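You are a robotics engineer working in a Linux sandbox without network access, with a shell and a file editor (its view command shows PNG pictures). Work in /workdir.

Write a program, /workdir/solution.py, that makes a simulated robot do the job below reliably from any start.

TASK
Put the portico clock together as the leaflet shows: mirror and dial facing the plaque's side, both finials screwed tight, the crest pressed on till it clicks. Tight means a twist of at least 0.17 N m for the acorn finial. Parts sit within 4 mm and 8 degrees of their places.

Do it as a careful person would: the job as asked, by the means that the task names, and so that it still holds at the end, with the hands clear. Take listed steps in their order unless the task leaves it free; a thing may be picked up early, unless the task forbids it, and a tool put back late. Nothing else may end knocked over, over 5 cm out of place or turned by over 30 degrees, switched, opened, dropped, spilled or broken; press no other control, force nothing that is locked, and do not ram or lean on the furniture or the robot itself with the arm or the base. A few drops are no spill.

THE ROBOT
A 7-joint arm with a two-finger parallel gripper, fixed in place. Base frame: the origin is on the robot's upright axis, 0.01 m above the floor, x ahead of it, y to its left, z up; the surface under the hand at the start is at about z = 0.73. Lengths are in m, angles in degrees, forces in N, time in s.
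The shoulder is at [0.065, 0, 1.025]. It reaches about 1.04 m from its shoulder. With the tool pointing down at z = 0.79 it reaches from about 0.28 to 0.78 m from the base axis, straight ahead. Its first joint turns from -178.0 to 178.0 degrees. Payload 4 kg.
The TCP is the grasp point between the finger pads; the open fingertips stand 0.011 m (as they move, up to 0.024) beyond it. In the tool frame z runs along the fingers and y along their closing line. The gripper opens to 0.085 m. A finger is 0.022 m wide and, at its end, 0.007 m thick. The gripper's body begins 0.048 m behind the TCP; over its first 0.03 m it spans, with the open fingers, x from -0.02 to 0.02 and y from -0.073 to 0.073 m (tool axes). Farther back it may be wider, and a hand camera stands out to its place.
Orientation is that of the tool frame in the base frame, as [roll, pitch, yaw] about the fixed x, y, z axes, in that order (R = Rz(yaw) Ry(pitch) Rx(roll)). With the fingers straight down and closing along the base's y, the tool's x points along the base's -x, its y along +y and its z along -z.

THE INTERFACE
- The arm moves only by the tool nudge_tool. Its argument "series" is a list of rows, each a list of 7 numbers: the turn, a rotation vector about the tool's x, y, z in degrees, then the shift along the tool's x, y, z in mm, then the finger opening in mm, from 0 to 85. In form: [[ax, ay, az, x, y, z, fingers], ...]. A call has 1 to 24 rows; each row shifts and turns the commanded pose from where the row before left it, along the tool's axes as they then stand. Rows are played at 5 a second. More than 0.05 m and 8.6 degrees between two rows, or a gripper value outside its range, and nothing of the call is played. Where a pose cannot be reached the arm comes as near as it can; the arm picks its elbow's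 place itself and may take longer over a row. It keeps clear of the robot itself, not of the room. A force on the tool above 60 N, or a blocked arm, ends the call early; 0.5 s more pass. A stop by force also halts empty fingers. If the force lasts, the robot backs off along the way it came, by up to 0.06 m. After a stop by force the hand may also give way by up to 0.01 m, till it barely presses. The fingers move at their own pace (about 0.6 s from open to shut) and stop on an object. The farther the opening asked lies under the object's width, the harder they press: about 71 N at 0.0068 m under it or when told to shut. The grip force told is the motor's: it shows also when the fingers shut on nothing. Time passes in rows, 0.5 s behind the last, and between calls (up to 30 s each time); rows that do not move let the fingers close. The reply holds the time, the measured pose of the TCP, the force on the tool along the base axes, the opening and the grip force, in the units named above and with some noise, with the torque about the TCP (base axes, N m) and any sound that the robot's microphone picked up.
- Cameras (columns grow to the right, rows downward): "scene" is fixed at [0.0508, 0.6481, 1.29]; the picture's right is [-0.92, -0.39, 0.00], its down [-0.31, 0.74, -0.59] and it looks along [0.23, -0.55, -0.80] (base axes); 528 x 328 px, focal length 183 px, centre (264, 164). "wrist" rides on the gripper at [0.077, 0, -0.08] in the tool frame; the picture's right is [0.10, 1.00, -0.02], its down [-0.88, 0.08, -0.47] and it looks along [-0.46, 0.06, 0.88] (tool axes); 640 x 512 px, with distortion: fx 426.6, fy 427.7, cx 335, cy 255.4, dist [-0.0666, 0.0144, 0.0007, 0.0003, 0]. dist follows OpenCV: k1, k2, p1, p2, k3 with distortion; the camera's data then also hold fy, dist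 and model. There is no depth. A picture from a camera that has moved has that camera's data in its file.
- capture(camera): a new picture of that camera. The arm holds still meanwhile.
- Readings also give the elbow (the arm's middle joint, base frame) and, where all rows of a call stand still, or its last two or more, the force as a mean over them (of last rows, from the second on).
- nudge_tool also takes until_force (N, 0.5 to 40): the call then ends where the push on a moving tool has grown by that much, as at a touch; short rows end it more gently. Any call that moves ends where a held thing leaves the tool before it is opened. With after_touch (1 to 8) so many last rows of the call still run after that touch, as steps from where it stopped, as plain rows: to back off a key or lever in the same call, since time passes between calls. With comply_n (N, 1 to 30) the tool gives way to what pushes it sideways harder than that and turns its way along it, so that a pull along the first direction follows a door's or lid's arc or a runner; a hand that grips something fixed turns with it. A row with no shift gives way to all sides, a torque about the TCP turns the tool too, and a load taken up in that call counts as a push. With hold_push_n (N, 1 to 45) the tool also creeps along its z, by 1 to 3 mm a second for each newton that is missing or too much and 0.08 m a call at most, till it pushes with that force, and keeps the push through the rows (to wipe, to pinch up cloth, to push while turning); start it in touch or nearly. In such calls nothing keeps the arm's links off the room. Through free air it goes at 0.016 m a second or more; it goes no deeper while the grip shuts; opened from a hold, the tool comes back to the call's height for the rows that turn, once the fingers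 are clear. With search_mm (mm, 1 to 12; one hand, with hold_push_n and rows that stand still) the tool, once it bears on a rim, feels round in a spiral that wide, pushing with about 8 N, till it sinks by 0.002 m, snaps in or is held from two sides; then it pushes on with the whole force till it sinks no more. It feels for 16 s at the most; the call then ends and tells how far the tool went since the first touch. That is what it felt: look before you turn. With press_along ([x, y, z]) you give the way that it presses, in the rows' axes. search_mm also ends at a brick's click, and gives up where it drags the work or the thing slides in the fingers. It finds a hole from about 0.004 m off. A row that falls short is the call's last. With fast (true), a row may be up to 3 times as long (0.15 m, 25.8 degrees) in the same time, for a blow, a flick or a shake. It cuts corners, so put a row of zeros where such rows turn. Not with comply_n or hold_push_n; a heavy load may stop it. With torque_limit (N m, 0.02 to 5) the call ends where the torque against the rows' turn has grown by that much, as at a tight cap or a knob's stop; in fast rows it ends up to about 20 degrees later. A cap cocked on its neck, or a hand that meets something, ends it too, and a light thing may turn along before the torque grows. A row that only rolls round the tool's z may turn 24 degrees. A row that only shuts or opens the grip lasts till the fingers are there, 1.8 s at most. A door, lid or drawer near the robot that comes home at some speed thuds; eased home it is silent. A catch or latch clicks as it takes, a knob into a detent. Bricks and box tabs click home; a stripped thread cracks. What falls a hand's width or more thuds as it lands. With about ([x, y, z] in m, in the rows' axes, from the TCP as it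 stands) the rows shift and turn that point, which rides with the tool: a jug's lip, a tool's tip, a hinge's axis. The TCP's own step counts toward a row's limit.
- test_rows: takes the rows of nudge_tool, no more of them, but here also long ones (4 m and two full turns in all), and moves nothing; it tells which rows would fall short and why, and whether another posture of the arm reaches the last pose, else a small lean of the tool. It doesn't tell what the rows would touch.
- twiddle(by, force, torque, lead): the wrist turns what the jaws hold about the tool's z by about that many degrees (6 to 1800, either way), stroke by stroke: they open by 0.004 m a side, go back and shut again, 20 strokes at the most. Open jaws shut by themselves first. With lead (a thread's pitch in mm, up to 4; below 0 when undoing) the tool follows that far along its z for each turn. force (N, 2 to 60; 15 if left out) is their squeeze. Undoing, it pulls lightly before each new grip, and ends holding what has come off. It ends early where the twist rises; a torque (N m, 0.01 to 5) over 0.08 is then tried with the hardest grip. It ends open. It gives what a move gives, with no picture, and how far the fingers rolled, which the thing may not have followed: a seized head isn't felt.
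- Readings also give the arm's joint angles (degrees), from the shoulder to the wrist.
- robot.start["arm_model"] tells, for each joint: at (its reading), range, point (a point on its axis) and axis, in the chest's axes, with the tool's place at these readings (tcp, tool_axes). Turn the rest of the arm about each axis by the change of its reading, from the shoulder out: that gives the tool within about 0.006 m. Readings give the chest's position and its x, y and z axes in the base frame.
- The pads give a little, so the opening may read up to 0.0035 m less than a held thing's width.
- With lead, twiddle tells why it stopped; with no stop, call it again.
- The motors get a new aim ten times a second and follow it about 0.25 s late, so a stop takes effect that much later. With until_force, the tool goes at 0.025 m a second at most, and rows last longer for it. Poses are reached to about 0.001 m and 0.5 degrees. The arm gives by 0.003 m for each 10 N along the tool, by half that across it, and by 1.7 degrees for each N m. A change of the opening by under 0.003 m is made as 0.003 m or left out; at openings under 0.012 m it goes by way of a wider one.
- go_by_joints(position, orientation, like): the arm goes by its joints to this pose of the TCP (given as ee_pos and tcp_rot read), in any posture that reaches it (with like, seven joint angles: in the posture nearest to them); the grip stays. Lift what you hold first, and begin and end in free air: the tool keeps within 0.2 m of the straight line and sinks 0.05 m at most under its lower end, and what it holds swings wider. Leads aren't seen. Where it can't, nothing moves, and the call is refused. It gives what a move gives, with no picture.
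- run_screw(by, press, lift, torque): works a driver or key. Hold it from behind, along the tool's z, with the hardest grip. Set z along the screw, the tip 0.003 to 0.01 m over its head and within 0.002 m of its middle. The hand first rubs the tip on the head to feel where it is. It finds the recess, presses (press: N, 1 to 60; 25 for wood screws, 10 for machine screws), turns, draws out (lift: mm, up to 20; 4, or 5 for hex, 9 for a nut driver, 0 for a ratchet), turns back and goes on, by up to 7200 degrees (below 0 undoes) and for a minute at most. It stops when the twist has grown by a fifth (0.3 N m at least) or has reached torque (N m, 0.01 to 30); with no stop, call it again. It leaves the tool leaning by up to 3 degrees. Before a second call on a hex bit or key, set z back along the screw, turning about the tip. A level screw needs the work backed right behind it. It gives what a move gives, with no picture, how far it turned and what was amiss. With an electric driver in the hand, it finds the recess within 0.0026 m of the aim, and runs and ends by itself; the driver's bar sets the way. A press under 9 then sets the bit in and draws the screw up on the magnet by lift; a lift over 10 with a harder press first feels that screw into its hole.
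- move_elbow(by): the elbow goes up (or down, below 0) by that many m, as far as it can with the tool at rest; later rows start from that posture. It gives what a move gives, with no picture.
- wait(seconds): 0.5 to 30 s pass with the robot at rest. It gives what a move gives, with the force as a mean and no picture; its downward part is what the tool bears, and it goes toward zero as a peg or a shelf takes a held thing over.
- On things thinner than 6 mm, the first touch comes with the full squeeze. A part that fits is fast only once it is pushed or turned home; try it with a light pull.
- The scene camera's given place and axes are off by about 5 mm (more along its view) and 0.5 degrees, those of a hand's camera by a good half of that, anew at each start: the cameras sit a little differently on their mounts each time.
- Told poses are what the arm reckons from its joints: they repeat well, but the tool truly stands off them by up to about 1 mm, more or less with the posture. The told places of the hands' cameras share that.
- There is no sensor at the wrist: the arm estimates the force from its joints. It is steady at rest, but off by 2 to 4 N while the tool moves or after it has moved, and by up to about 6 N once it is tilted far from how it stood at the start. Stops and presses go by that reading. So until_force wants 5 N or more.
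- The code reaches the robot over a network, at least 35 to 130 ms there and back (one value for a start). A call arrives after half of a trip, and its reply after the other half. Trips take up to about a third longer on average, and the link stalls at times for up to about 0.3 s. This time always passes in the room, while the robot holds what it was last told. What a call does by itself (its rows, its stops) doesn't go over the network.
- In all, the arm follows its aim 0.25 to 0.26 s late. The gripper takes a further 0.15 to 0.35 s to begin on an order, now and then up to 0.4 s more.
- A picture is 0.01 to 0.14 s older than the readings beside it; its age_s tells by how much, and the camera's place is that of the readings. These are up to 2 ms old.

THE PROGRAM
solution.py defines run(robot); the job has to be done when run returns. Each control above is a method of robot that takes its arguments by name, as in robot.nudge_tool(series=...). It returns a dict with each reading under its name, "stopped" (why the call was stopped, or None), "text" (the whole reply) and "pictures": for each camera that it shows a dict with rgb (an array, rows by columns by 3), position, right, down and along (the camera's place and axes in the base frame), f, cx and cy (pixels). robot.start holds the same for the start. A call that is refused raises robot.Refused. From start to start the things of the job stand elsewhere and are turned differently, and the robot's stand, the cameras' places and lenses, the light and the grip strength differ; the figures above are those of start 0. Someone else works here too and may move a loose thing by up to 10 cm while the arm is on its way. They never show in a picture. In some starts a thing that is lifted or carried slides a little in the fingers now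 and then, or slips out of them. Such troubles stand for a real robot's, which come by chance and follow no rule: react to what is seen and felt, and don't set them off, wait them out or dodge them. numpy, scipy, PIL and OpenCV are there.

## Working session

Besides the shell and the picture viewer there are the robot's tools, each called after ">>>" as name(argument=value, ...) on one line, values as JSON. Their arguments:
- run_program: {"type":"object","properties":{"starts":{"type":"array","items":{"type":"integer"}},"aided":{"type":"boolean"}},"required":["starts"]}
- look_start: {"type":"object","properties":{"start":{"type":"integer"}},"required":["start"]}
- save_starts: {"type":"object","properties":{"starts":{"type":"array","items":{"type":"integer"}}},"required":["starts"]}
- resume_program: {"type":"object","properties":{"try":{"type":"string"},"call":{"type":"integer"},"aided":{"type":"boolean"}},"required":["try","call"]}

Start 0 reads:
time_s: 0.0
ee_pos: [0.0493, 0.4572, 0.998]
tcp_rot: [180.0, 0.0, 180.0]
contact_force: [0.0, 0.0, 0.0]
moment: [0.0, 0.0, 0.0]
grip_width: 0.0853
grasp_force: 0.0
joint angles: [89.7, 22.6, -2.1, 87.1, 0.9, 70.3, 88.0]
elbow: [0.0659, 0.1611, 1.4131]
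chest position: [-0.0, 0.0, 1.0249]
chest axes: [[1.0, -0.0003, 0.0], [0.0003, 1.0, 0.0], [0.0, 0.0, 1.0]]
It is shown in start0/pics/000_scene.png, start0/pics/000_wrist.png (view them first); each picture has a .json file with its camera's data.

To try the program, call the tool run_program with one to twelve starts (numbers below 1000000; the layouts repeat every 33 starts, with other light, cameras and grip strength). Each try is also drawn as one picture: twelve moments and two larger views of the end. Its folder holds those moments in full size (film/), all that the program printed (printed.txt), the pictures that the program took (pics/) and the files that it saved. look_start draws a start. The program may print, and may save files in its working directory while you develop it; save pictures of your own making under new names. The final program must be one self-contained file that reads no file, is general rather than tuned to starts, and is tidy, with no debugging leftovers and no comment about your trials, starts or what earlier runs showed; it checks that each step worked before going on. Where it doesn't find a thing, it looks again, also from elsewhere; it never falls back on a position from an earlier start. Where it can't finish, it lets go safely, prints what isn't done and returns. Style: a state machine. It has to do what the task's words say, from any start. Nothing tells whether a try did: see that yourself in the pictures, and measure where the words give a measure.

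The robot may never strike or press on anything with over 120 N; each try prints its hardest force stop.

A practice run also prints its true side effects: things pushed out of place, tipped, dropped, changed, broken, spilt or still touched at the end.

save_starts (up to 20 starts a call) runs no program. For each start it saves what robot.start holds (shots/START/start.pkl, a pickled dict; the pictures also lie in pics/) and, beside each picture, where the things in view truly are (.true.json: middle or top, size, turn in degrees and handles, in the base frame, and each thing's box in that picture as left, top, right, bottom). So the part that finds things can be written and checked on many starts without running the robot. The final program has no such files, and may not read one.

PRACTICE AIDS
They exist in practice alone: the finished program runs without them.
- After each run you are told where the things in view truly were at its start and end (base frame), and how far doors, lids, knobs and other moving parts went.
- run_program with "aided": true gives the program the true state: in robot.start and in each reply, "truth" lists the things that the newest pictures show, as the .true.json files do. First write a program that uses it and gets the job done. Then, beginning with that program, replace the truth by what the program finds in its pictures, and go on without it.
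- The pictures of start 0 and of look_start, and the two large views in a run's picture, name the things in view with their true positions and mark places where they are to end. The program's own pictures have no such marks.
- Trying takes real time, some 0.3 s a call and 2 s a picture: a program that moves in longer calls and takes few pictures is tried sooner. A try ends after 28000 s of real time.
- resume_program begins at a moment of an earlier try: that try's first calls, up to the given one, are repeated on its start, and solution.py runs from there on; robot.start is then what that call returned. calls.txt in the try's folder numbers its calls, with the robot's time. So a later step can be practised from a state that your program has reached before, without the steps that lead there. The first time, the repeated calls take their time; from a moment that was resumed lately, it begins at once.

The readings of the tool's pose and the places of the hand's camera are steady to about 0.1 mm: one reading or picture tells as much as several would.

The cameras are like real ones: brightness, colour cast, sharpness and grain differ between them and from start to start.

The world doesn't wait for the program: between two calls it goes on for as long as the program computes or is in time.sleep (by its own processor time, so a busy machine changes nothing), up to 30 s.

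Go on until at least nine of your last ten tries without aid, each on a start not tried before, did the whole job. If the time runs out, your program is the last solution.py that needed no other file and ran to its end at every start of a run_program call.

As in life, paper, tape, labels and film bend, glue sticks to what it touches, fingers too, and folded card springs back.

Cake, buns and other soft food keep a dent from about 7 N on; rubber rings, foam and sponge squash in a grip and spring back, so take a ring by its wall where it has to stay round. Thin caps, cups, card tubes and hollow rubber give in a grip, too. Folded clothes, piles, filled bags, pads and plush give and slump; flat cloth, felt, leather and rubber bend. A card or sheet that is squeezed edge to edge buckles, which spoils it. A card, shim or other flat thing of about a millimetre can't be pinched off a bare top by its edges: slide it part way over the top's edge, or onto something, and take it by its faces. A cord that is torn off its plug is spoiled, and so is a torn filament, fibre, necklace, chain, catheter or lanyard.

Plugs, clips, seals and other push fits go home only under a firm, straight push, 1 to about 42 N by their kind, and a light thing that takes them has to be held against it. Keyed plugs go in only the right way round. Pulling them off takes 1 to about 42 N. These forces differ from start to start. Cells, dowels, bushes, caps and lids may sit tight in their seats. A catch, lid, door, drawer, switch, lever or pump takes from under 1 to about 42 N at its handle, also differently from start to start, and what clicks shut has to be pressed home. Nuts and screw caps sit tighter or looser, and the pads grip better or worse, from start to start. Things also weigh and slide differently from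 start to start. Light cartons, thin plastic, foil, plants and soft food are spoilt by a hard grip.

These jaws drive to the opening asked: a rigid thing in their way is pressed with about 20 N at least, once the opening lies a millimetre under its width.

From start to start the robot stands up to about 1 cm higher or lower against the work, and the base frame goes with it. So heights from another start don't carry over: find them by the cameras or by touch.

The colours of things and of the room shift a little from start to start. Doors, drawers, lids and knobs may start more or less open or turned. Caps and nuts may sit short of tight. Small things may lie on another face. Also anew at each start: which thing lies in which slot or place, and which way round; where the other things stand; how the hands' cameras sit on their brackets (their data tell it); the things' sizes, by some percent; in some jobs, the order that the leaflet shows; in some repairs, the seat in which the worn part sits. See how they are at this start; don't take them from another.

```bash
cd /workdir; ls -laR . | head -50; cat start0/pics/*.json; nproc; python3 -V
```

```text
.:
total 16
drwxr-xr-x  4 agent agent 4096 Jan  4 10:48 .
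drwxr-xr-x 22 root  root  4096 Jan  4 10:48 ..
drwxr-xr-x  2 agent agent 4096 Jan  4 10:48 pics
drwxr-xr-x  3 agent agent 4096 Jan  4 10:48 start0

./pics:
total 8
drwxr-xr-x 2 agent agent 4096 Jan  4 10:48 .
drwxr-xr-x 4 agent agent 4096 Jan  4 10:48 ..

./start0:
total 12
drwxr-xr-x 3 agent agent 4096 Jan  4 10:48 .
drwxr-xr-x 4 agent agent 4096 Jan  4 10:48 ..
drwxr-xr-x 2 agent agent 4096 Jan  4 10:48 pics

./start0/pics:
total 844
drwxr-xr-x 2 agent agent   4096 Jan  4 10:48 .
drwxr-xr-x 3 agent agent   4096 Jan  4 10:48 ..
-rw-r--r-- 1 agent agent    195 Jan  1  1970 000_scene.json
-rw-r--r-- 1 agent agent 334251 Jan  1  1970 000_scene.png
-rw-r--r-- 1 agent agent    274 Jan  1  1970 000_wrist.json
-rw-r--r-- 1 agent agent 509199 Jan  1  1970 000_wrist.png
{"position": [0.0508, 0.6481, 1.29], "right": [-0.9217, -0.388, 0.0], "down": [-0.3123, 0.7418, -0.5935], "along": [0.2303, -0.547, -0.8049], "f": 182.6, "cx": 264.0, "cy": 164.0, "age_s": 0.116}{"position": [-0.0266, 0.4579, 1.0773], "right": [-0.0978, 0.9951, 0.0162], "down": [0.8806, 0.0788, 0.4674], "along": [0.4638, 0.06, -0.8839], "f": 426.6, "cx": 335.0, "cy": 255.4, "fy": 427.7, "dist": [-0.0666, 0.0144, 0.0007, 0.0003, 0], "model": "radial", "age_s": 0.11}2
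Python 3.13.15
```

View /workdir/start0/pics/000_scene.png

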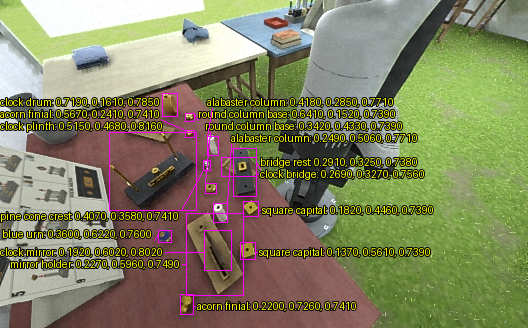

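View /workdir/start0/pics/000_wrist.png

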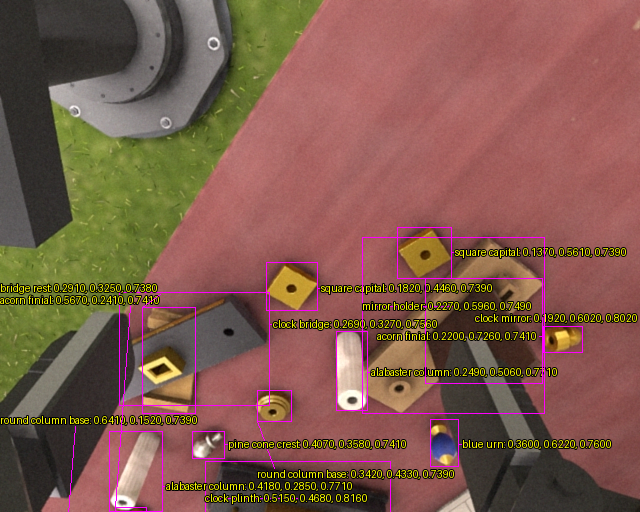

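>>> save_starts(starts=[0,1,2,3,4,5,6,7,8,9,10,11,12,13,14,15,16,17,18,19])

```text
shots/0: start.pkl, pics/000_scene.true.json, pics/000_wrist.true.json
shots/1: start.pkl, pics/000_scene.true.json, pics/000_wrist.true.json
shots/2: start.pkl, pics/000_scene.true.json, pics/000_wrist.true.json
shots/3: start.pkl, pics/000_scene.true.json, pics/000_wrist.true.json
shots/4: start.pkl, pics/000_scene.true.json, pics/000_wrist.true.json
shots/5: start.pkl, pics/000_scene.true.json, pics/000_wrist.true.json
shots/6: start.pkl, pics/000_scene.true.json, pics/000_wrist.true.json
shots/7: start.pkl, pics/000_scene.true.json, pics/000_wrist.true.json
shots/8: start.pkl, pics/000_scene.true.json, pics/000_wrist.true.json
shots/9: start.pkl, pics/000_scene.true.json, pics/000_wrist.true.json
shots/10: start.pkl, pics/000_scene.true.json, pics/000_wrist.true.json
shots/11: start.pkl, pics/000_scene.true.json, pics/000_wrist.true.json
shots/12: start.pkl, pics/000_scene.true.json, pics/000_wrist.true.json
shots/13: start.pkl, pics/000_scene.true.json, pics/000_wrist.true.json
shots/14: start.pkl, pics/000_scene.true.json, pics/000_wrist.true.json
shots/15: start.pkl, pics/000_scene.true.json, pics/000_wrist.true.json
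shots/16: start.pkl, pics/000_scene.true.json, pics/000_wrist.true.json
shots/17: start.pkl, pics/000_scene.true.json, pics/000_wrist.true.json
shots/18: start.pkl, pics/000_scene.true.json, pics/000_wrist.true.json
shots/19: start.pkl, pics/000_scene.true.json, pics/000_wrist.true.json
```

>>> look_start(start=1)

```text
time_s: 0.0
ee_pos: [0.5392, 0.0673, 0.9985]
tcp_rot: [180.0, 0.0, -180.0]
contact_force: [0.0, 0.0, 0.0]
moment: [0.0, 0.0, 0.0]
grip_width: 0.0852
grasp_force: 0.0
joint angles: [-22.8, 36.0, -54.5, 80.3, 29.3, 78.4, 147.8]
elbow: [0.2811, -0.1019, 1.368]
chest position: [-0.0, -0.0, 1.0249]
chest axes: [[1.0, -0.0004, 0.0], [0.0004, 1.0, 0.0], [0.0, 0.0, 1.0]]
pictures: runs/002_start1/pics/000_scene.png, runs/002_start1/pics/000_wrist.png
```

```bash
cd /workdir; ls -R shots/0 runs; python3 -c "
import json
for t in json.load(open('shots/0/pics/000_scene.true.json')): print(t)
" ; cat shots/0/pics/000_scene.true.json | head -c 6000; python3 -c "
import pickle
d=pickle.load(open('shots/0/start.pkl','rb'))
for k,v in d.items():
    if k!='pictures': print(k,v)
print({k:(v if k!='rgb' else v.shape) for k,v in d['pictures']['wrist'].items()})
"; pip list 2>/dev/null; free -g
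```

```text
runs:
002_start1

runs/002_start1:
pics

runs/002_start1/pics:
000_scene.json
000_scene.png
000_wrist.json
000_wrist.png

shots/0:
pics
start.pkl

shots/0/pics:
000_scene.json
000_scene.png
000_scene.true.json
000_wrist.json
000_wrist.png
000_wrist.true.json
time_s
things
{"time_s": 0.0, "things": [{"name": "clock plinth", "centre": [0.515, 0.468, 0.816], "size": [0.221, 0.096, 0.17], "yaw": 76.0, "tilt": 0, "foot_top_z": [0.73, 0.901], "box": [109, 132, 196, 210]}, {"name": "round column base", "centre": [0.641, 0.152, 0.739], "size": [0.037, 0.035, 0.016], "yaw": -48.0, "tilt": 0, "foot_top_z": [0.73, 0.747], "box": [185, 113, 194, 121]}, {"name": "alabaster column", "centre": [0.249, 0.506, 0.771], "size": [0.025, 0.023, 0.082], "yaw": -134.0, "tilt": 0, "foot_top_z": [0.73, 0.812], "box": [213, 203, 227, 222]}, {"name": "square capital", "centre": [0.182, 0.446, 0.739], "size": [0.034, 0.034, 0.016], "yaw": -29.0, "tilt": 0, "foot_top_z": [0.73, 0.747], "box": [243, 201, 258, 216]}, {"name": "round column base", "centre": [0.342, 0.433, 0.739], "size": [0.037, 0.035, 0.016], "yaw": -30.0, "tilt": 0, "foot_top_z": [0.73, 0.747], "box": [205, 183, 216, 193]}, {"name": "alabaster column", "centre": [0.418, 0.285, 0.771], "size": [0.025, 0.023, 0.082], "yaw": 84.0, "tilt": 0, "foot_top_z": [0.73, 0.812], "box": [207, 136, 218, 155]}, {"name": "square capital", "centre": [0.137, 0.561, 0.739], "size": [0.034, 0.034, 0.016], "yaw": 41.0, "tilt": 0, "foot_top_z": [0.73, 0.747], "box": [240, 242, 255, 259]}, {"name": "clock bridge", "centre": [0.269, 0.327, 0.756], "size": [0.201, 0.057, 0.028], "yaw": -56.0, "tilt": 6, "foot_top_z": [0.734, 0.778], "box": [233, 148, 256, 196]}, {"name": "clock mirror", "centre": [0.192, 0.602, 0.802], "size": [0.082, 0.006, 0.111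], "yaw": 151.0, "tilt": 0, "foot_top_z": [0.747, 0.858], "box": [204, 230, 231, 270]}, {"name": "blue urn", "centre": [0.36, 0.622, 0.76], "size": [0.028, 0.027, 0.058], "yaw": 169.0, "tilt": 0, "foot_top_z": [0.73, 0.789], "box": [158, 230, 171, 242]}, {"name": "clock drum", "centre": [0.719, 0.161, 0.785], "size": [0.078, 0.037, 0.11], "yaw": 123.0, "tilt": 0, "foot_top_z": [0.73, 0.84], "box": [162, 93, 177, 116]}, {"name": "acorn finial", "centre": [0.22, 0.726, 0.741], "size": [0.025, 0.025, 0.037], "yaw": 98.0, "tilt": 102, "foot_top_z": [0.725, 0.757], "box": [180, 294, 193, 314]}, {"name": "acorn finial", "centre": [0.567, 0.241, 0.741], "size": [0.025, 0.025, 0.037], "yaw": -93.0, "tilt": 102, "foot_top_z": [0.725, 0.757], "box": [185, 130, 194, 137]}, {"name": "pine cone crest", "centre": [0.407, 0.358, 0.741], "size": [0.024, 0.023, 0.045], "yaw": 44.0, "tilt": 83, "foot_top_z": [0.727, 0.755], "box": [203, 160, 210, 170]}, {"name": "mirror holder", "centre": [0.227, 0.596, 0.749], "size": [0.205, 0.072, 0.037], "yaw": -31.0, "tilt": 0, "foot_top_z": [0.73, 0.767], "box": [186, 213, 243, 295]}, {"name": "bridge rest", "centre": [0.291, 0.325, 0.738], "size": [0.127, 0.049, 0.014], "yaw": -9.0, "tilt": 0, "foot_top_z": [0.73, 0.745], "box": [221, 157, 256, 176]}]}stopped None
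text time_s: 0.0
ee_pos: [0.0493, 0.4572, 0.998]
tcp_rot: [180.0, 0.0, 180.0]
contact_force: [0.0, 0.0, 0.0]
moment: [0.0, 0.0, 0.0]
grip_width: 0.0853
grasp_force: 0.0
joint angles: [89.7, 22.6, -2.1, 87.1, 0.9, 70.3, 88.0]
elbow: [0.0659, 0.1611, 1.4131]
chest position: [-0.0, 0.0, 1.0249]
chest axes: [[1.0, -0.0003, 0.0], [0.0003, 1.0, 0.0], [0.0, 0.0, 1.0]]
time_s 0.0
ee_pos [0.0493, 0.4572, 0.998]
tcp_rot [180.0, 0.0, 180.0]
contact_force [0.0, 0.0, 0.0]
moment [0.0, 0.0, 0.0]
grip_width 0.0853
grasp_force 0.0
joint angles [89.7, 22.6, -2.1, 87.1, 0.9, 70.3, 88.0]
elbow [0.0659, 0.1611, 1.4131]
chest position [-0.0, 0.0, 1.0249]
chest axes [[1.0, -0.0003, 0.0], [0.0003, 1.0, 0.0], [0.0, 0.0, 1.0]]
arm_model {'at': [89.74, 22.6, -2.12, 87.09, 0.88, 70.31, 87.99], 'range': [[-175.0, 175.0], [-126.0, 126.0], [-175.0, 175.0], [2.0, 145.0], [-175.0, 175.0], [-117.0, 117.0], [-175.0, 175.0]], 'point': [[0.06, 0.0, -0.1284], [0.0654, 0.0, 0.0], [0.0721, 0.0808, 0.1942], [0.0661, 0.1614, 0.3885], [0.053, 0.3574, 0.3185], [0.0493, 0.4571, 0.2828], [0.0492, 0.4571, 0.1153]], 'axis': [[0.0, 0.0, 1.0], [-1.0, 0.0046, 0.0], [-0.0018, -0.3843, -0.9232], [-0.9995, -0.0295, 0.0142], [0.0326, -0.9411, 0.3367], [-0.9994, -0.0347, -0.0002], [-0.0002, -0.0003, 1.0]], 'slides': [False, False, False, False, False, False, False], 'tcp': [0.0492, 0.4572, -0.0267], 'tool_axes': [[-1.0, 0.0003, -0.0002], [0.0003, 1.0, 0.0003], [0.0002, 0.0003, -1.0]]}
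{'position': array([-0.0266,  0.4579,  1.0773]), 'right': array([-0.0978,  0.9951,  0.0162]), 'down': array([0.8806, 0.0788, 0.4674]), 'along': array([ 0.4638,  0.06  , -0.8839]), 'f': 426.6, 'cx': 335.0, 'cy': 255.4, 'fy': 427.7, 'dist': array([-0.0666,  0.0144,  0.0007,  0.0003,  0.    ]), 'model': 'radial', 'age_s': 0.11, 'rgb': (512, 640, 3)}
               total        used        free      shared  buff/cache   available
Mem:               3           0           3           0           0           3
Swap:              0           0           0
```

View /workdir/runs/002_start1/pics/000_scene.png

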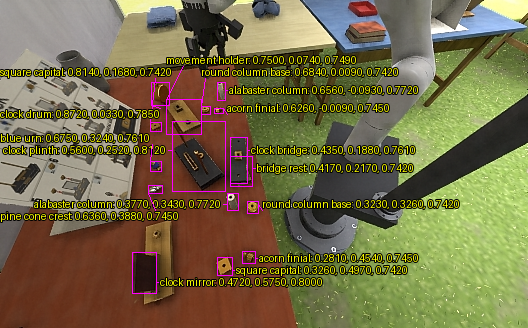

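View /workdir/runs/002_start1/pics/000_wrist.png

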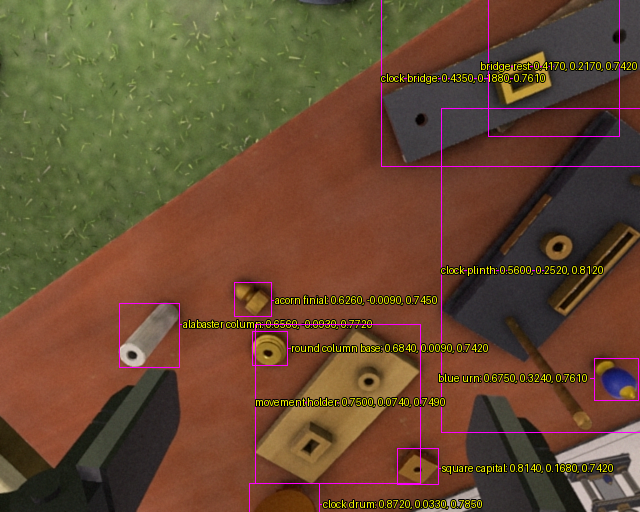

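>>> save_starts(starts=[20,21,22,23,24,25,26,27,28,29,30,31,32,33,34,35,36,37,38,39])

```text
shots/20: start.pkl, pics/000_scene.true.json, pics/000_wrist.true.json
shots/21: start.pkl, pics/000_scene.true.json, pics/000_wrist.true.json
shots/22: start.pkl, pics/000_scene.true.json, pics/000_wrist.true.json
shots/23: start.pkl, pics/000_scene.true.json, pics/000_wrist.true.json
shots/24: start.pkl, pics/000_scene.true.json, pics/000_wrist.true.json
shots/25: start.pkl, pics/000_scene.true.json, pics/000_wrist.true.json
shots/26: start.pkl, pics/000_scene.true.json, pics/000_wrist.true.json
shots/27: start.pkl, pics/000_scene.true.json, pics/000_wrist.true.json
shots/28: start.pkl, pics/000_scene.true.json, pics/000_wrist.true.json
shots/29: start.pkl, pics/000_scene.true.json, pics/000_wrist.true.json
shots/30: start.pkl, pics/000_scene.true.json, pics/000_wrist.true.json
shots/31: start.pkl, pics/000_scene.true.json, pics/000_wrist.true.json
shots/32: start.pkl, pics/000_scene.true.json, pics/000_wrist.true.json
shots/33: start.pkl, pics/000_scene.true.json, pics/000_wrist.true.json
shots/34: start.pkl, pics/000_scene.true.json, pics/000_wrist.true.json
shots/35: start.pkl, pics/000_scene.true.json, pics/000_wrist.true.json
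shots/36: start.pkl, pics/000_scene.true.json, pics/000_wrist.true.json
shots/37: start.pkl, pics/000_scene.true.json, pics/000_wrist.true.json
shots/38: start.pkl, pics/000_scene.true.json, pics/000_wrist.true.json
shots/39: start.pkl, pics/000_scene.true.json, pics/000_wrist.true.json
```

```bash
cd /workdir; mkdir -p tools view; cat > tools/truth.py <<'E'
import json,sys,pickle
def things(s):
    out=[]
    for c in ('scene','wrist'):
        for t in json.load(open(f'/workdir/shots/{s}/pics/000_{c}.true.json'))['things']:
            if not any(o['name']==t['name'] and o['centre']==t['centre'] for o in out): out.append(t)
    return out
if __name__=='__main__':
    for s in sys.argv[1:]:
        d=pickle.load(open(f'/workdir/shots/{s}/start.pkl','rb'))
        print('==',s,d['ee_pos'],d['tcp_rot'],d['pictures']['scene']['position'],d['pictures']['scene']['f'],d['pictures']['scene']['rgb'].shape,d['pictures']['wrist']['f'],d['pictures']['wrist']['rgb'].shape)
        for t in things(s): print('  ',{k:v for k,v in t.items() if k!='box'}.values().__repr__()[12:])
E
python3 tools/truth.py 1 2 3 4 5 33 34
cat > tools/mont.py <<'E'
import sys,cv2,numpy as np
def mont(files,out,cols,scale=1.0,labels=None):
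    ims=[cv2.imread(f) if isinstance(f,str) else f for f in files]
    ims=[cv2.resize(i,None,fx=scale,fy=scale,interpolation=cv2.INTER_CUBIC if scale>1 else cv2.INTER_AREA) for i in ims]
    h=max(i.shape[0] for i in ims);w=max(i.shape[1] for i in ims)
    rows=(len(ims)+cols-1)//cols
    M=np.zeros((rows*h,cols*w,3),np.uint8)
    for k,i in enumerate(ims):
        if labels: cv2.putText(i,str(labels[k]),(3,14),0,0.5,(0,255,255),1)
        M[k//cols*h:k//cols*h+i.shape[0],k%cols*w:k%cols*w+i.shape[1]]=i
    cv2.imwrite(out,M)
if __name__=='__main__':
    fs=sys.argv[4:]
    mont(fs,sys.argv[1],int(sys.argv[2]),float(sys.argv[3]),[f.replace('/pics','').replace('.png','')[-24:] for f in fs])
E
python3 tools/mont.py view/a.png 3 1.2 $(for i in 0 1 2 3 4 5 6 7 8 9 10 11; do echo shots/$i/pics/000_scene.png; done)
python3 tools/mont.py view/b.png 3 1 $(for i in 2 3 4 5 6 7 8 9 10; do echo shots/$i/pics/000_wrist.png; done)
```

```text
== 1 [0.5392, 0.0673, 0.9985] [180.0, 0.0, -180.0] [0.2208 0.4982 1.2928] 186.0 (328, 528, 3) 416.2 (512, 640, 3)
   ['clock plinth', [0.56, 0.252, 0.812], [0.201, 0.087, 0.154], -29.0, 0, [0.735, 0.889]])
   ['round column base', [0.684, 0.009, 0.742], [0.033, 0.032, 0.015], -5.0, 0, [0.735, 0.75]])
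   ['alabaster column', [0.377, 0.343, 0.772], [0.022, 0.021, 0.074], -57.0, 0, [0.735, 0.809]])
   ['square capital', [0.814, 0.168, 0.742], [0.031, 0.031, 0.015], 63.0, 0, [0.735, 0.75]])
   ['round column base', [0.323, 0.326, 0.742], [0.033, 0.032, 0.015], 94.0, 0, [0.735, 0.75]])
   ['alabaster column', [0.656, -0.093, 0.772], [0.022, 0.021, 0.074], -78.0, 0, [0.735, 0.809]])
   ['square capital', [0.326, 0.497, 0.742], [0.031, 0.031, 0.015], -131.0, 0, [0.735, 0.75]])
   ['clock bridge', [0.435, 0.188, 0.761], [0.182, 0.052, 0.025], -64.0, 0, [0.749, 0.774]])
   ['clock mirror', [0.472, 0.575, 0.8], [0.074, 0.006, 0.1], 129.0, 0, [0.75, 0.85]])
   ['blue urn', [0.675, 0.324, 0.761], [0.025, 0.024, 0.053], 18.0, 0, [0.735, 0.788]])
   ['clock drum', [0.872, 0.033, 0.785], [0.071, 0.033, 0.099], 101.0, 0, [0.735, 0.834]])
   ['acorn finial', [0.281, 0.454, 0.745], [0.022, 0.022, 0.033], -2.0, 102, [0.73, 0.759]])
   ['acorn finial', [0.626, -0.009, 0.745], [0.022, 0.022, 0.033], -124.0, 102, [0.73, 0.759]])
   ['pine cone crest', [0.636, 0.388, 0.745], [0.021, 0.021, 0.041], 147.0, 83, [0.732, 0.757]])
   ['bridge rest', [0.417, 0.217, 0.742], [0.123, 0.047, 0.014], -50.0, 0, [0.735, 0.749]])
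   ['movement holder', [0.75, 0.074, 0.749], [0.186, 0.074, 0.028], -32.0, 0, [0.735, 0.763]])
== 2 [0.11, 0.4467, 1.0481] [180.0, 0.0, 179.9] [ 0.4005 -0.4967  1.4656] 199.2 (328, 528, 3) 432.0 (512, 640, 3)
   ['clock plinth', [0.628, 0.391, 0.823], [0.202, 0.088, 0.156], -138.0, 0, [0.746, 0.901]])
   ['alabaster column', [0.278, 0.56, 0.783], [0.022, 0.021, 0.075], -148.0, 0, [0.746, 0.821]])
   ['square capital', [0.364, 0.553, 0.753], [0.031, 0.031, 0.015], 113.0, 0, [0.746, 0.761]])
   ['round column base', [0.803, 0.257, 0.753], [0.034, 0.032, 0.015], -80.0, 0, [0.746, 0.761]])
   ['alabaster column', [0.681, 0.011, 0.783], [0.022, 0.021, 0.075], 124.0, 0, [0.746, 0.821]])
   ['square capital', [0.608, 0.226, 0.753], [0.031, 0.031, 0.015], -142.0, 0, [0.746, 0.761]])
   ['clock bridge', [0.436, 0.332, 0.77], [0.184, 0.052, 0.025], -60.0, 7, [0.746, 0.795]])
   ['clock mirror', [0.399, 0.601, 0.811], [0.075, 0.006, 0.101], 135.0, 0, [0.761, 0.862]])
   ['blue urn', [0.322, 0.511, 0.772], [0.025, 0.025, 0.053], 46.0, 0, [0.746, 0.799]])
   ['clock drum', [0.559, 0.084, 0.796], [0.071, 0.034, 0.1], -88.0, 0, [0.746, 0.846]])
   ['acorn finial', [0.599, 0.51, 0.756], [0.022, 0.022, 0.034], -105.0, 102, [0.741, 0.77]])
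   ['acorn finial', [0.661, 0.15, 0.756], [0.022, 0.022, 0.034], 101.0, 102, [0.741, 0.77]])
   ['pine cone crest', [0.5, 0.162, 0.755], [0.022, 0.021, 0.041], 162.0, 83, [0.743, 0.768]])
== 3 [0.4413, 0.1291, 1.0613] [180.0, 0.0, 180.0] [0.0513 0.6485 1.3055] 175.9 (328, 528, 3) 468.1 (512, 640, 3)
   ['clock plinth', [0.397, 0.434, 0.824], [0.2, 0.087, 0.153], 48.0, 0, [0.748, 0.901]])
   ['round column base', [0.513, 0.184, 0.755], [0.033, 0.032, 0.015], 180.0, 0, [0.748, 0.762]])
   ['alabaster column', [-0.017, 0.559, 0.785], [0.022, 0.021, 0.074], -92.0, 0, [0.748, 0.822]])
   ['square capital', [0.408, 0.141, 0.755], [0.03, 0.03, 0.015], 86.0, 0, [0.748, 0.762]])
   ['round column base', [0.194, 0.466, 0.755], [0.033, 0.032, 0.015], -132.0, 0, [0.748, 0.762]])
   ['alabaster column', [0.331, 0.185, 0.785], [0.022, 0.021, 0.074], -35.0, 0, [0.748, 0.822]])
   ['square capital', [0.104, 0.502, 0.755], [0.03, 0.03, 0.015], -94.0, 0, [0.748, 0.762]])
   ['clock bridge', [0.189, 0.309, 0.774], [0.181, 0.052, 0.025], 131.0, 0, [0.761, 0.786]])
   ['clock mirror', [0.228, 0.644, 0.812], [0.074, 0.006, 0.1], 146.0, 0, [0.762, 0.862]])
   ['blue urn', [0.16, 0.731, 0.774], [0.025, 0.024, 0.053], -164.0, 0, [0.748, 0.8]])
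   ['clock drum', [0.578, 0.048, 0.797], [0.07, 0.033, 0.099], 174.0, 0, [0.748, 0.847]])
   ['acorn finial', [0.069, 0.65, 0.758], [0.022, 0.022, 0.033], -35.0, 102, [0.743, 0.772]])
   ['acorn finial', [0.482, 0.252, 0.758], [0.022, 0.022, 0.033], 70.0, 102, [0.743, 0.772]])
   ['pine cone crest', [0.579, 0.287, 0.772], [0.021, 0.021, 0.041], 36.0, 83, [0.76, 0.785]])
   ['movement holder', [0.619, 0.302, 0.762], [0.185, 0.074, 0.028], -18.0, 0, [0.748, 0.775]])
   ['bridge rest', [0.212, 0.305, 0.754], [0.127, 0.049, 0.014], -54.0, 0, [0.748, 0.761]])
== 4 [0.4491, 0.0968, 1.0701] [-180.0, -0.1, 180.0] [0.2216 0.4992 1.2967] 175.9 (328, 528, 3) 415.0 (512, 640, 3)
   ['clock plinth', [0.613, 0.271, 0.824], [0.225, 0.098, 0.173], -59.0, 0, [0.737, 0.91]])
   ['round column base', [0.355, 0.481, 0.745], [0.038, 0.036, 0.017], 75.0, 0, [0.737, 0.754]])
   ['alabaster column', [0.264, 0.581, 0.779], [0.025, 0.024, 0.083], 73.0, 0, [0.737, 0.82]])
   ['square capital', [0.573, -0.054, 0.745], [0.034, 0.034, 0.017], 37.0, 0, [0.737, 0.754]])
   ['round column base', [0.349, 0.404, 0.745], [0.038, 0.036, 0.017], -159.0, 0, [0.737, 0.754]])
   ['alabaster column', [0.761, 0.061, 0.779], [0.025, 0.024, 0.083], -24.0, 0, [0.737, 0.82]])
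   ['square capital', [0.616, -0.136, 0.745], [0.034, 0.034, 0.017], -178.0, 0, [0.737, 0.754]])
   ['clock bridge', [0.434, 0.272, 0.759], [0.204, 0.058, 0.028], 119.0, 16, [0.737, 0.781]])
   ['clock mirror', [0.433, 0.529, 0.81], [0.083, 0.006, 0.113], -43.0, 0, [0.754, 0.866]])
   ['blue urn', [0.392, 0.451, 0.749], [0.028, 0.027, 0.059], 154.0, 80, [0.725, 0.774]])
   ['clock drum', [0.716, -0.098, 0.809], [0.079, 0.038, 0.112], -149.0, 0, [0.754, 0.865]])
   ['acorn finial', [0.574, 0.504, 0.748], [0.025, 0.025, 0.038], 166.0, 102, [0.732, 0.764]])
   ['acorn finial', [0.344, 0.261, 0.748], [0.025, 0.025, 0.038], 70.0, 102, [0.732, 0.764]])
   ['pine cone crest', [0.634, -0.064, 0.748], [0.024, 0.023, 0.046], 161.0, 83, [0.734, 0.762]])
   ['bridge rest', [0.435, 0.175, 0.744], [0.121, 0.046, 0.014], -62.0, 0, [0.737, 0.751]])
   ['movement holder', [0.701, -0.011, 0.753], [0.209, 0.083, 0.031], -60.0, 0, [0.737, 0.768]])
== 5 [0.4525, 0.0808, 1.084] [180.0, 0.0, 179.8] [0.2196 0.6481 1.4676] 175.9 (328, 528, 3) 483.7 (512, 640, 3)
   ['clock plinth', [0.415, 0.511, 0.831], [0.213, 0.093, 0.164], -131.0, 0, [0.749, 0.913]])
   ['round column base', [0.269, 0.497, 0.757], [0.036, 0.034, 0.016], 12.0, 0, [0.749, 0.765]])
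   ['alabaster column', [0.223, 0.538, 0.788], [0.024, 0.023, 0.079], 49.0, 0, [0.749, 0.828]])
   ['square capital', [0.147, 0.577, 0.757], [0.033, 0.033, 0.016], 151.0, 0, [0.749, 0.765]])
   ['round column base', [0.841, 0.381, 0.757], [0.036, 0.034, 0.016], 160.0, 0, [0.749, 0.765]])
   ['alabaster column', [0.596, 0.161, 0.788], [0.024, 0.023, 0.079], -115.0, 0, [0.749, 0.828]])
   ['square capital', [0.528, 0.323, 0.757], [0.033, 0.033, 0.016], 110.0, 0, [0.749, 0.765]])
   ['clock bridge', [0.377, 0.291, 0.776], [0.193, 0.055, 0.027], 167.0, 0, [0.763, 0.79]])
   ['clock mirror', [0.276, 0.705, 0.818], [0.079, 0.006, 0.107], 93.0, 0, [0.765, 0.871]])
   ['blue urn', [0.114, 0.618, 0.777], [0.027, 0.026, 0.056], 25.0, 0, [0.749, 0.805]])
   ['clock drum', [0.636, 0.073, 0.802], [0.075, 0.036, 0.106], 67.0, 0, [0.749, 0.854]])
   ['acorn finial', [0.564, 0.448, 0.759], [0.024, 0.024, 0.036], 5.0, 102, [0.744, 0.775]])
   ['acorn finial', [0.615, 0.481, 0.759], [0.024, 0.024, 0.036], 171.0, 102, [0.744, 0.775]])
   ['pine cone crest', [0.631, 0.177, 0.759], [0.023, 0.022, 0.043], 19.0, 83, [0.746, 0.773]])
   ['bridge rest', [0.394, 0.27, 0.756], [0.128, 0.049, 0.014], -44.0, 0, [0.749, 0.763]])
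   ['movement holder', [0.701, 0.248, 0.764], [0.197, 0.079, 0.03], -63.0, 0, [0.749, 0.778]])
== 33 [0.1181, 0.3572, 1.0845] [-180.0, 0.0, 179.9] [0.2201 0.4994 1.4493] 203.0 (328, 528, 3) 421.4 (512, 640, 3)
   ['clock plinth', [0.515, 0.468, 0.816], [0.221, 0.096, 0.17], 76.0, 0, [0.73, 0.901]])
   ['round column base', [0.641, 0.152, 0.739], [0.037, 0.035, 0.016], -48.0, 0, [0.73, 0.747]])
   ['alabaster column', [0.249, 0.506, 0.771], [0.025, 0.023, 0.082], -134.0, 0, [0.73, 0.812]])
   ['square capital', [0.182, 0.446, 0.739], [0.034, 0.034, 0.016], -29.0, 0, [0.73, 0.747]])
   ['round column base', [0.342, 0.433, 0.739], [0.037, 0.035, 0.016], -30.0, 0, [0.73, 0.747]])
   ['alabaster column', [0.418, 0.285, 0.771], [0.025, 0.023, 0.082], 84.0, 0, [0.73, 0.812]])
   ['square capital', [0.137, 0.561, 0.739], [0.034, 0.034, 0.016], 41.0, 0, [0.73, 0.747]])
   ['clock bridge', [0.269, 0.327, 0.756], [0.201, 0.057, 0.028], -56.0, 6, [0.734, 0.778]])
   ['clock mirror', [0.192, 0.602, 0.802], [0.082, 0.006, 0.111], 150.0, 0, [0.747, 0.858]])
   ['blue urn', [0.36, 0.622, 0.76], [0.028, 0.027, 0.058], 169.0, 0, [0.73, 0.789]])
   ['clock drum', [0.719, 0.161, 0.785], [0.078, 0.037, 0.11], 123.0, 0, [0.73, 0.84]])
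   ['acorn finial', [0.22, 0.726, 0.741], [0.025, 0.025, 0.037], 98.0, 102, [0.725, 0.757]])
   ['acorn finial', [0.567, 0.241, 0.741], [0.025, 0.025, 0.037], -93.0, 102, [0.725, 0.757]])
   ['pine cone crest', [0.406, 0.359, 0.741], [0.024, 0.023, 0.045], 44.0, 83, [0.727, 0.755]])
   ['bridge rest', [0.291, 0.325, 0.738], [0.127, 0.049, 0.014], -9.0, 0, [0.73, 0.745]])
   ['mirror holder', [0.227, 0.596, 0.749], [0.205, 0.072, 0.037], -31.0, 0, [0.73, 0.767]])
== 34 [0.265, 0.3761, 1.0099] [180.0, 0.1, 180.0] [ 0.2227 -0.4979  1.2949] 214.7 (328, 528, 3) 463.1 (512, 640, 3)
   ['clock plinth', [0.56, 0.252, 0.812], [0.201, 0.087, 0.154], -29.0, 0, [0.735, 0.889]])
   ['round column base', [0.684, 0.009, 0.742], [0.033, 0.032, 0.015], -5.0, 0, [0.735, 0.75]])
   ['alabaster column', [0.377, 0.343, 0.772], [0.022, 0.021, 0.074], -57.0, 0, [0.735, 0.809]])
   ['square capital', [0.814, 0.168, 0.742], [0.031, 0.031, 0.015], 63.0, 0, [0.735, 0.75]])
   ['round column base', [0.323, 0.326, 0.742], [0.033, 0.032, 0.015], 94.0, 0, [0.735, 0.75]])
   ['alabaster column', [0.656, -0.093, 0.772], [0.022, 0.021, 0.074], -78.0, 0, [0.735, 0.809]])
   ['square capital', [0.326, 0.498, 0.742], [0.031, 0.031, 0.015], -131.0, 0, [0.735, 0.75]])
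   ['clock bridge', [0.435, 0.188, 0.761], [0.182, 0.052, 0.025], -64.0, 0, [0.749, 0.774]])
   ['clock mirror', [0.472, 0.575, 0.8], [0.074, 0.006, 0.1], 129.0, 0, [0.75, 0.85]])
   ['blue urn', [0.675, 0.324, 0.761], [0.025, 0.024, 0.053], 18.0, 0, [0.735, 0.788]])
   ['clock drum', [0.872, 0.034, 0.785], [0.071, 0.033, 0.099], 101.0, 0, [0.735, 0.834]])
   ['acorn finial', [0.28, 0.454, 0.745], [0.022, 0.022, 0.033], -2.0, 102, [0.73, 0.759]])
   ['acorn finial', [0.626, -0.009, 0.745], [0.022, 0.022, 0.033], -124.0, 102, [0.73, 0.759]])
   ['pine cone crest', [0.635, 0.389, 0.745], [0.021, 0.021, 0.041], 147.0, 83, [0.732, 0.757]])
   ['bridge rest', [0.417, 0.217, 0.742], [0.123, 0.047, 0.014], -50.0, 0, [0.735, 0.749]])
   ['mirror holder', [0.495, 0.546, 0.752], [0.186, 0.065, 0.033], -51.0, 0, [0.735, 0.768]])
```

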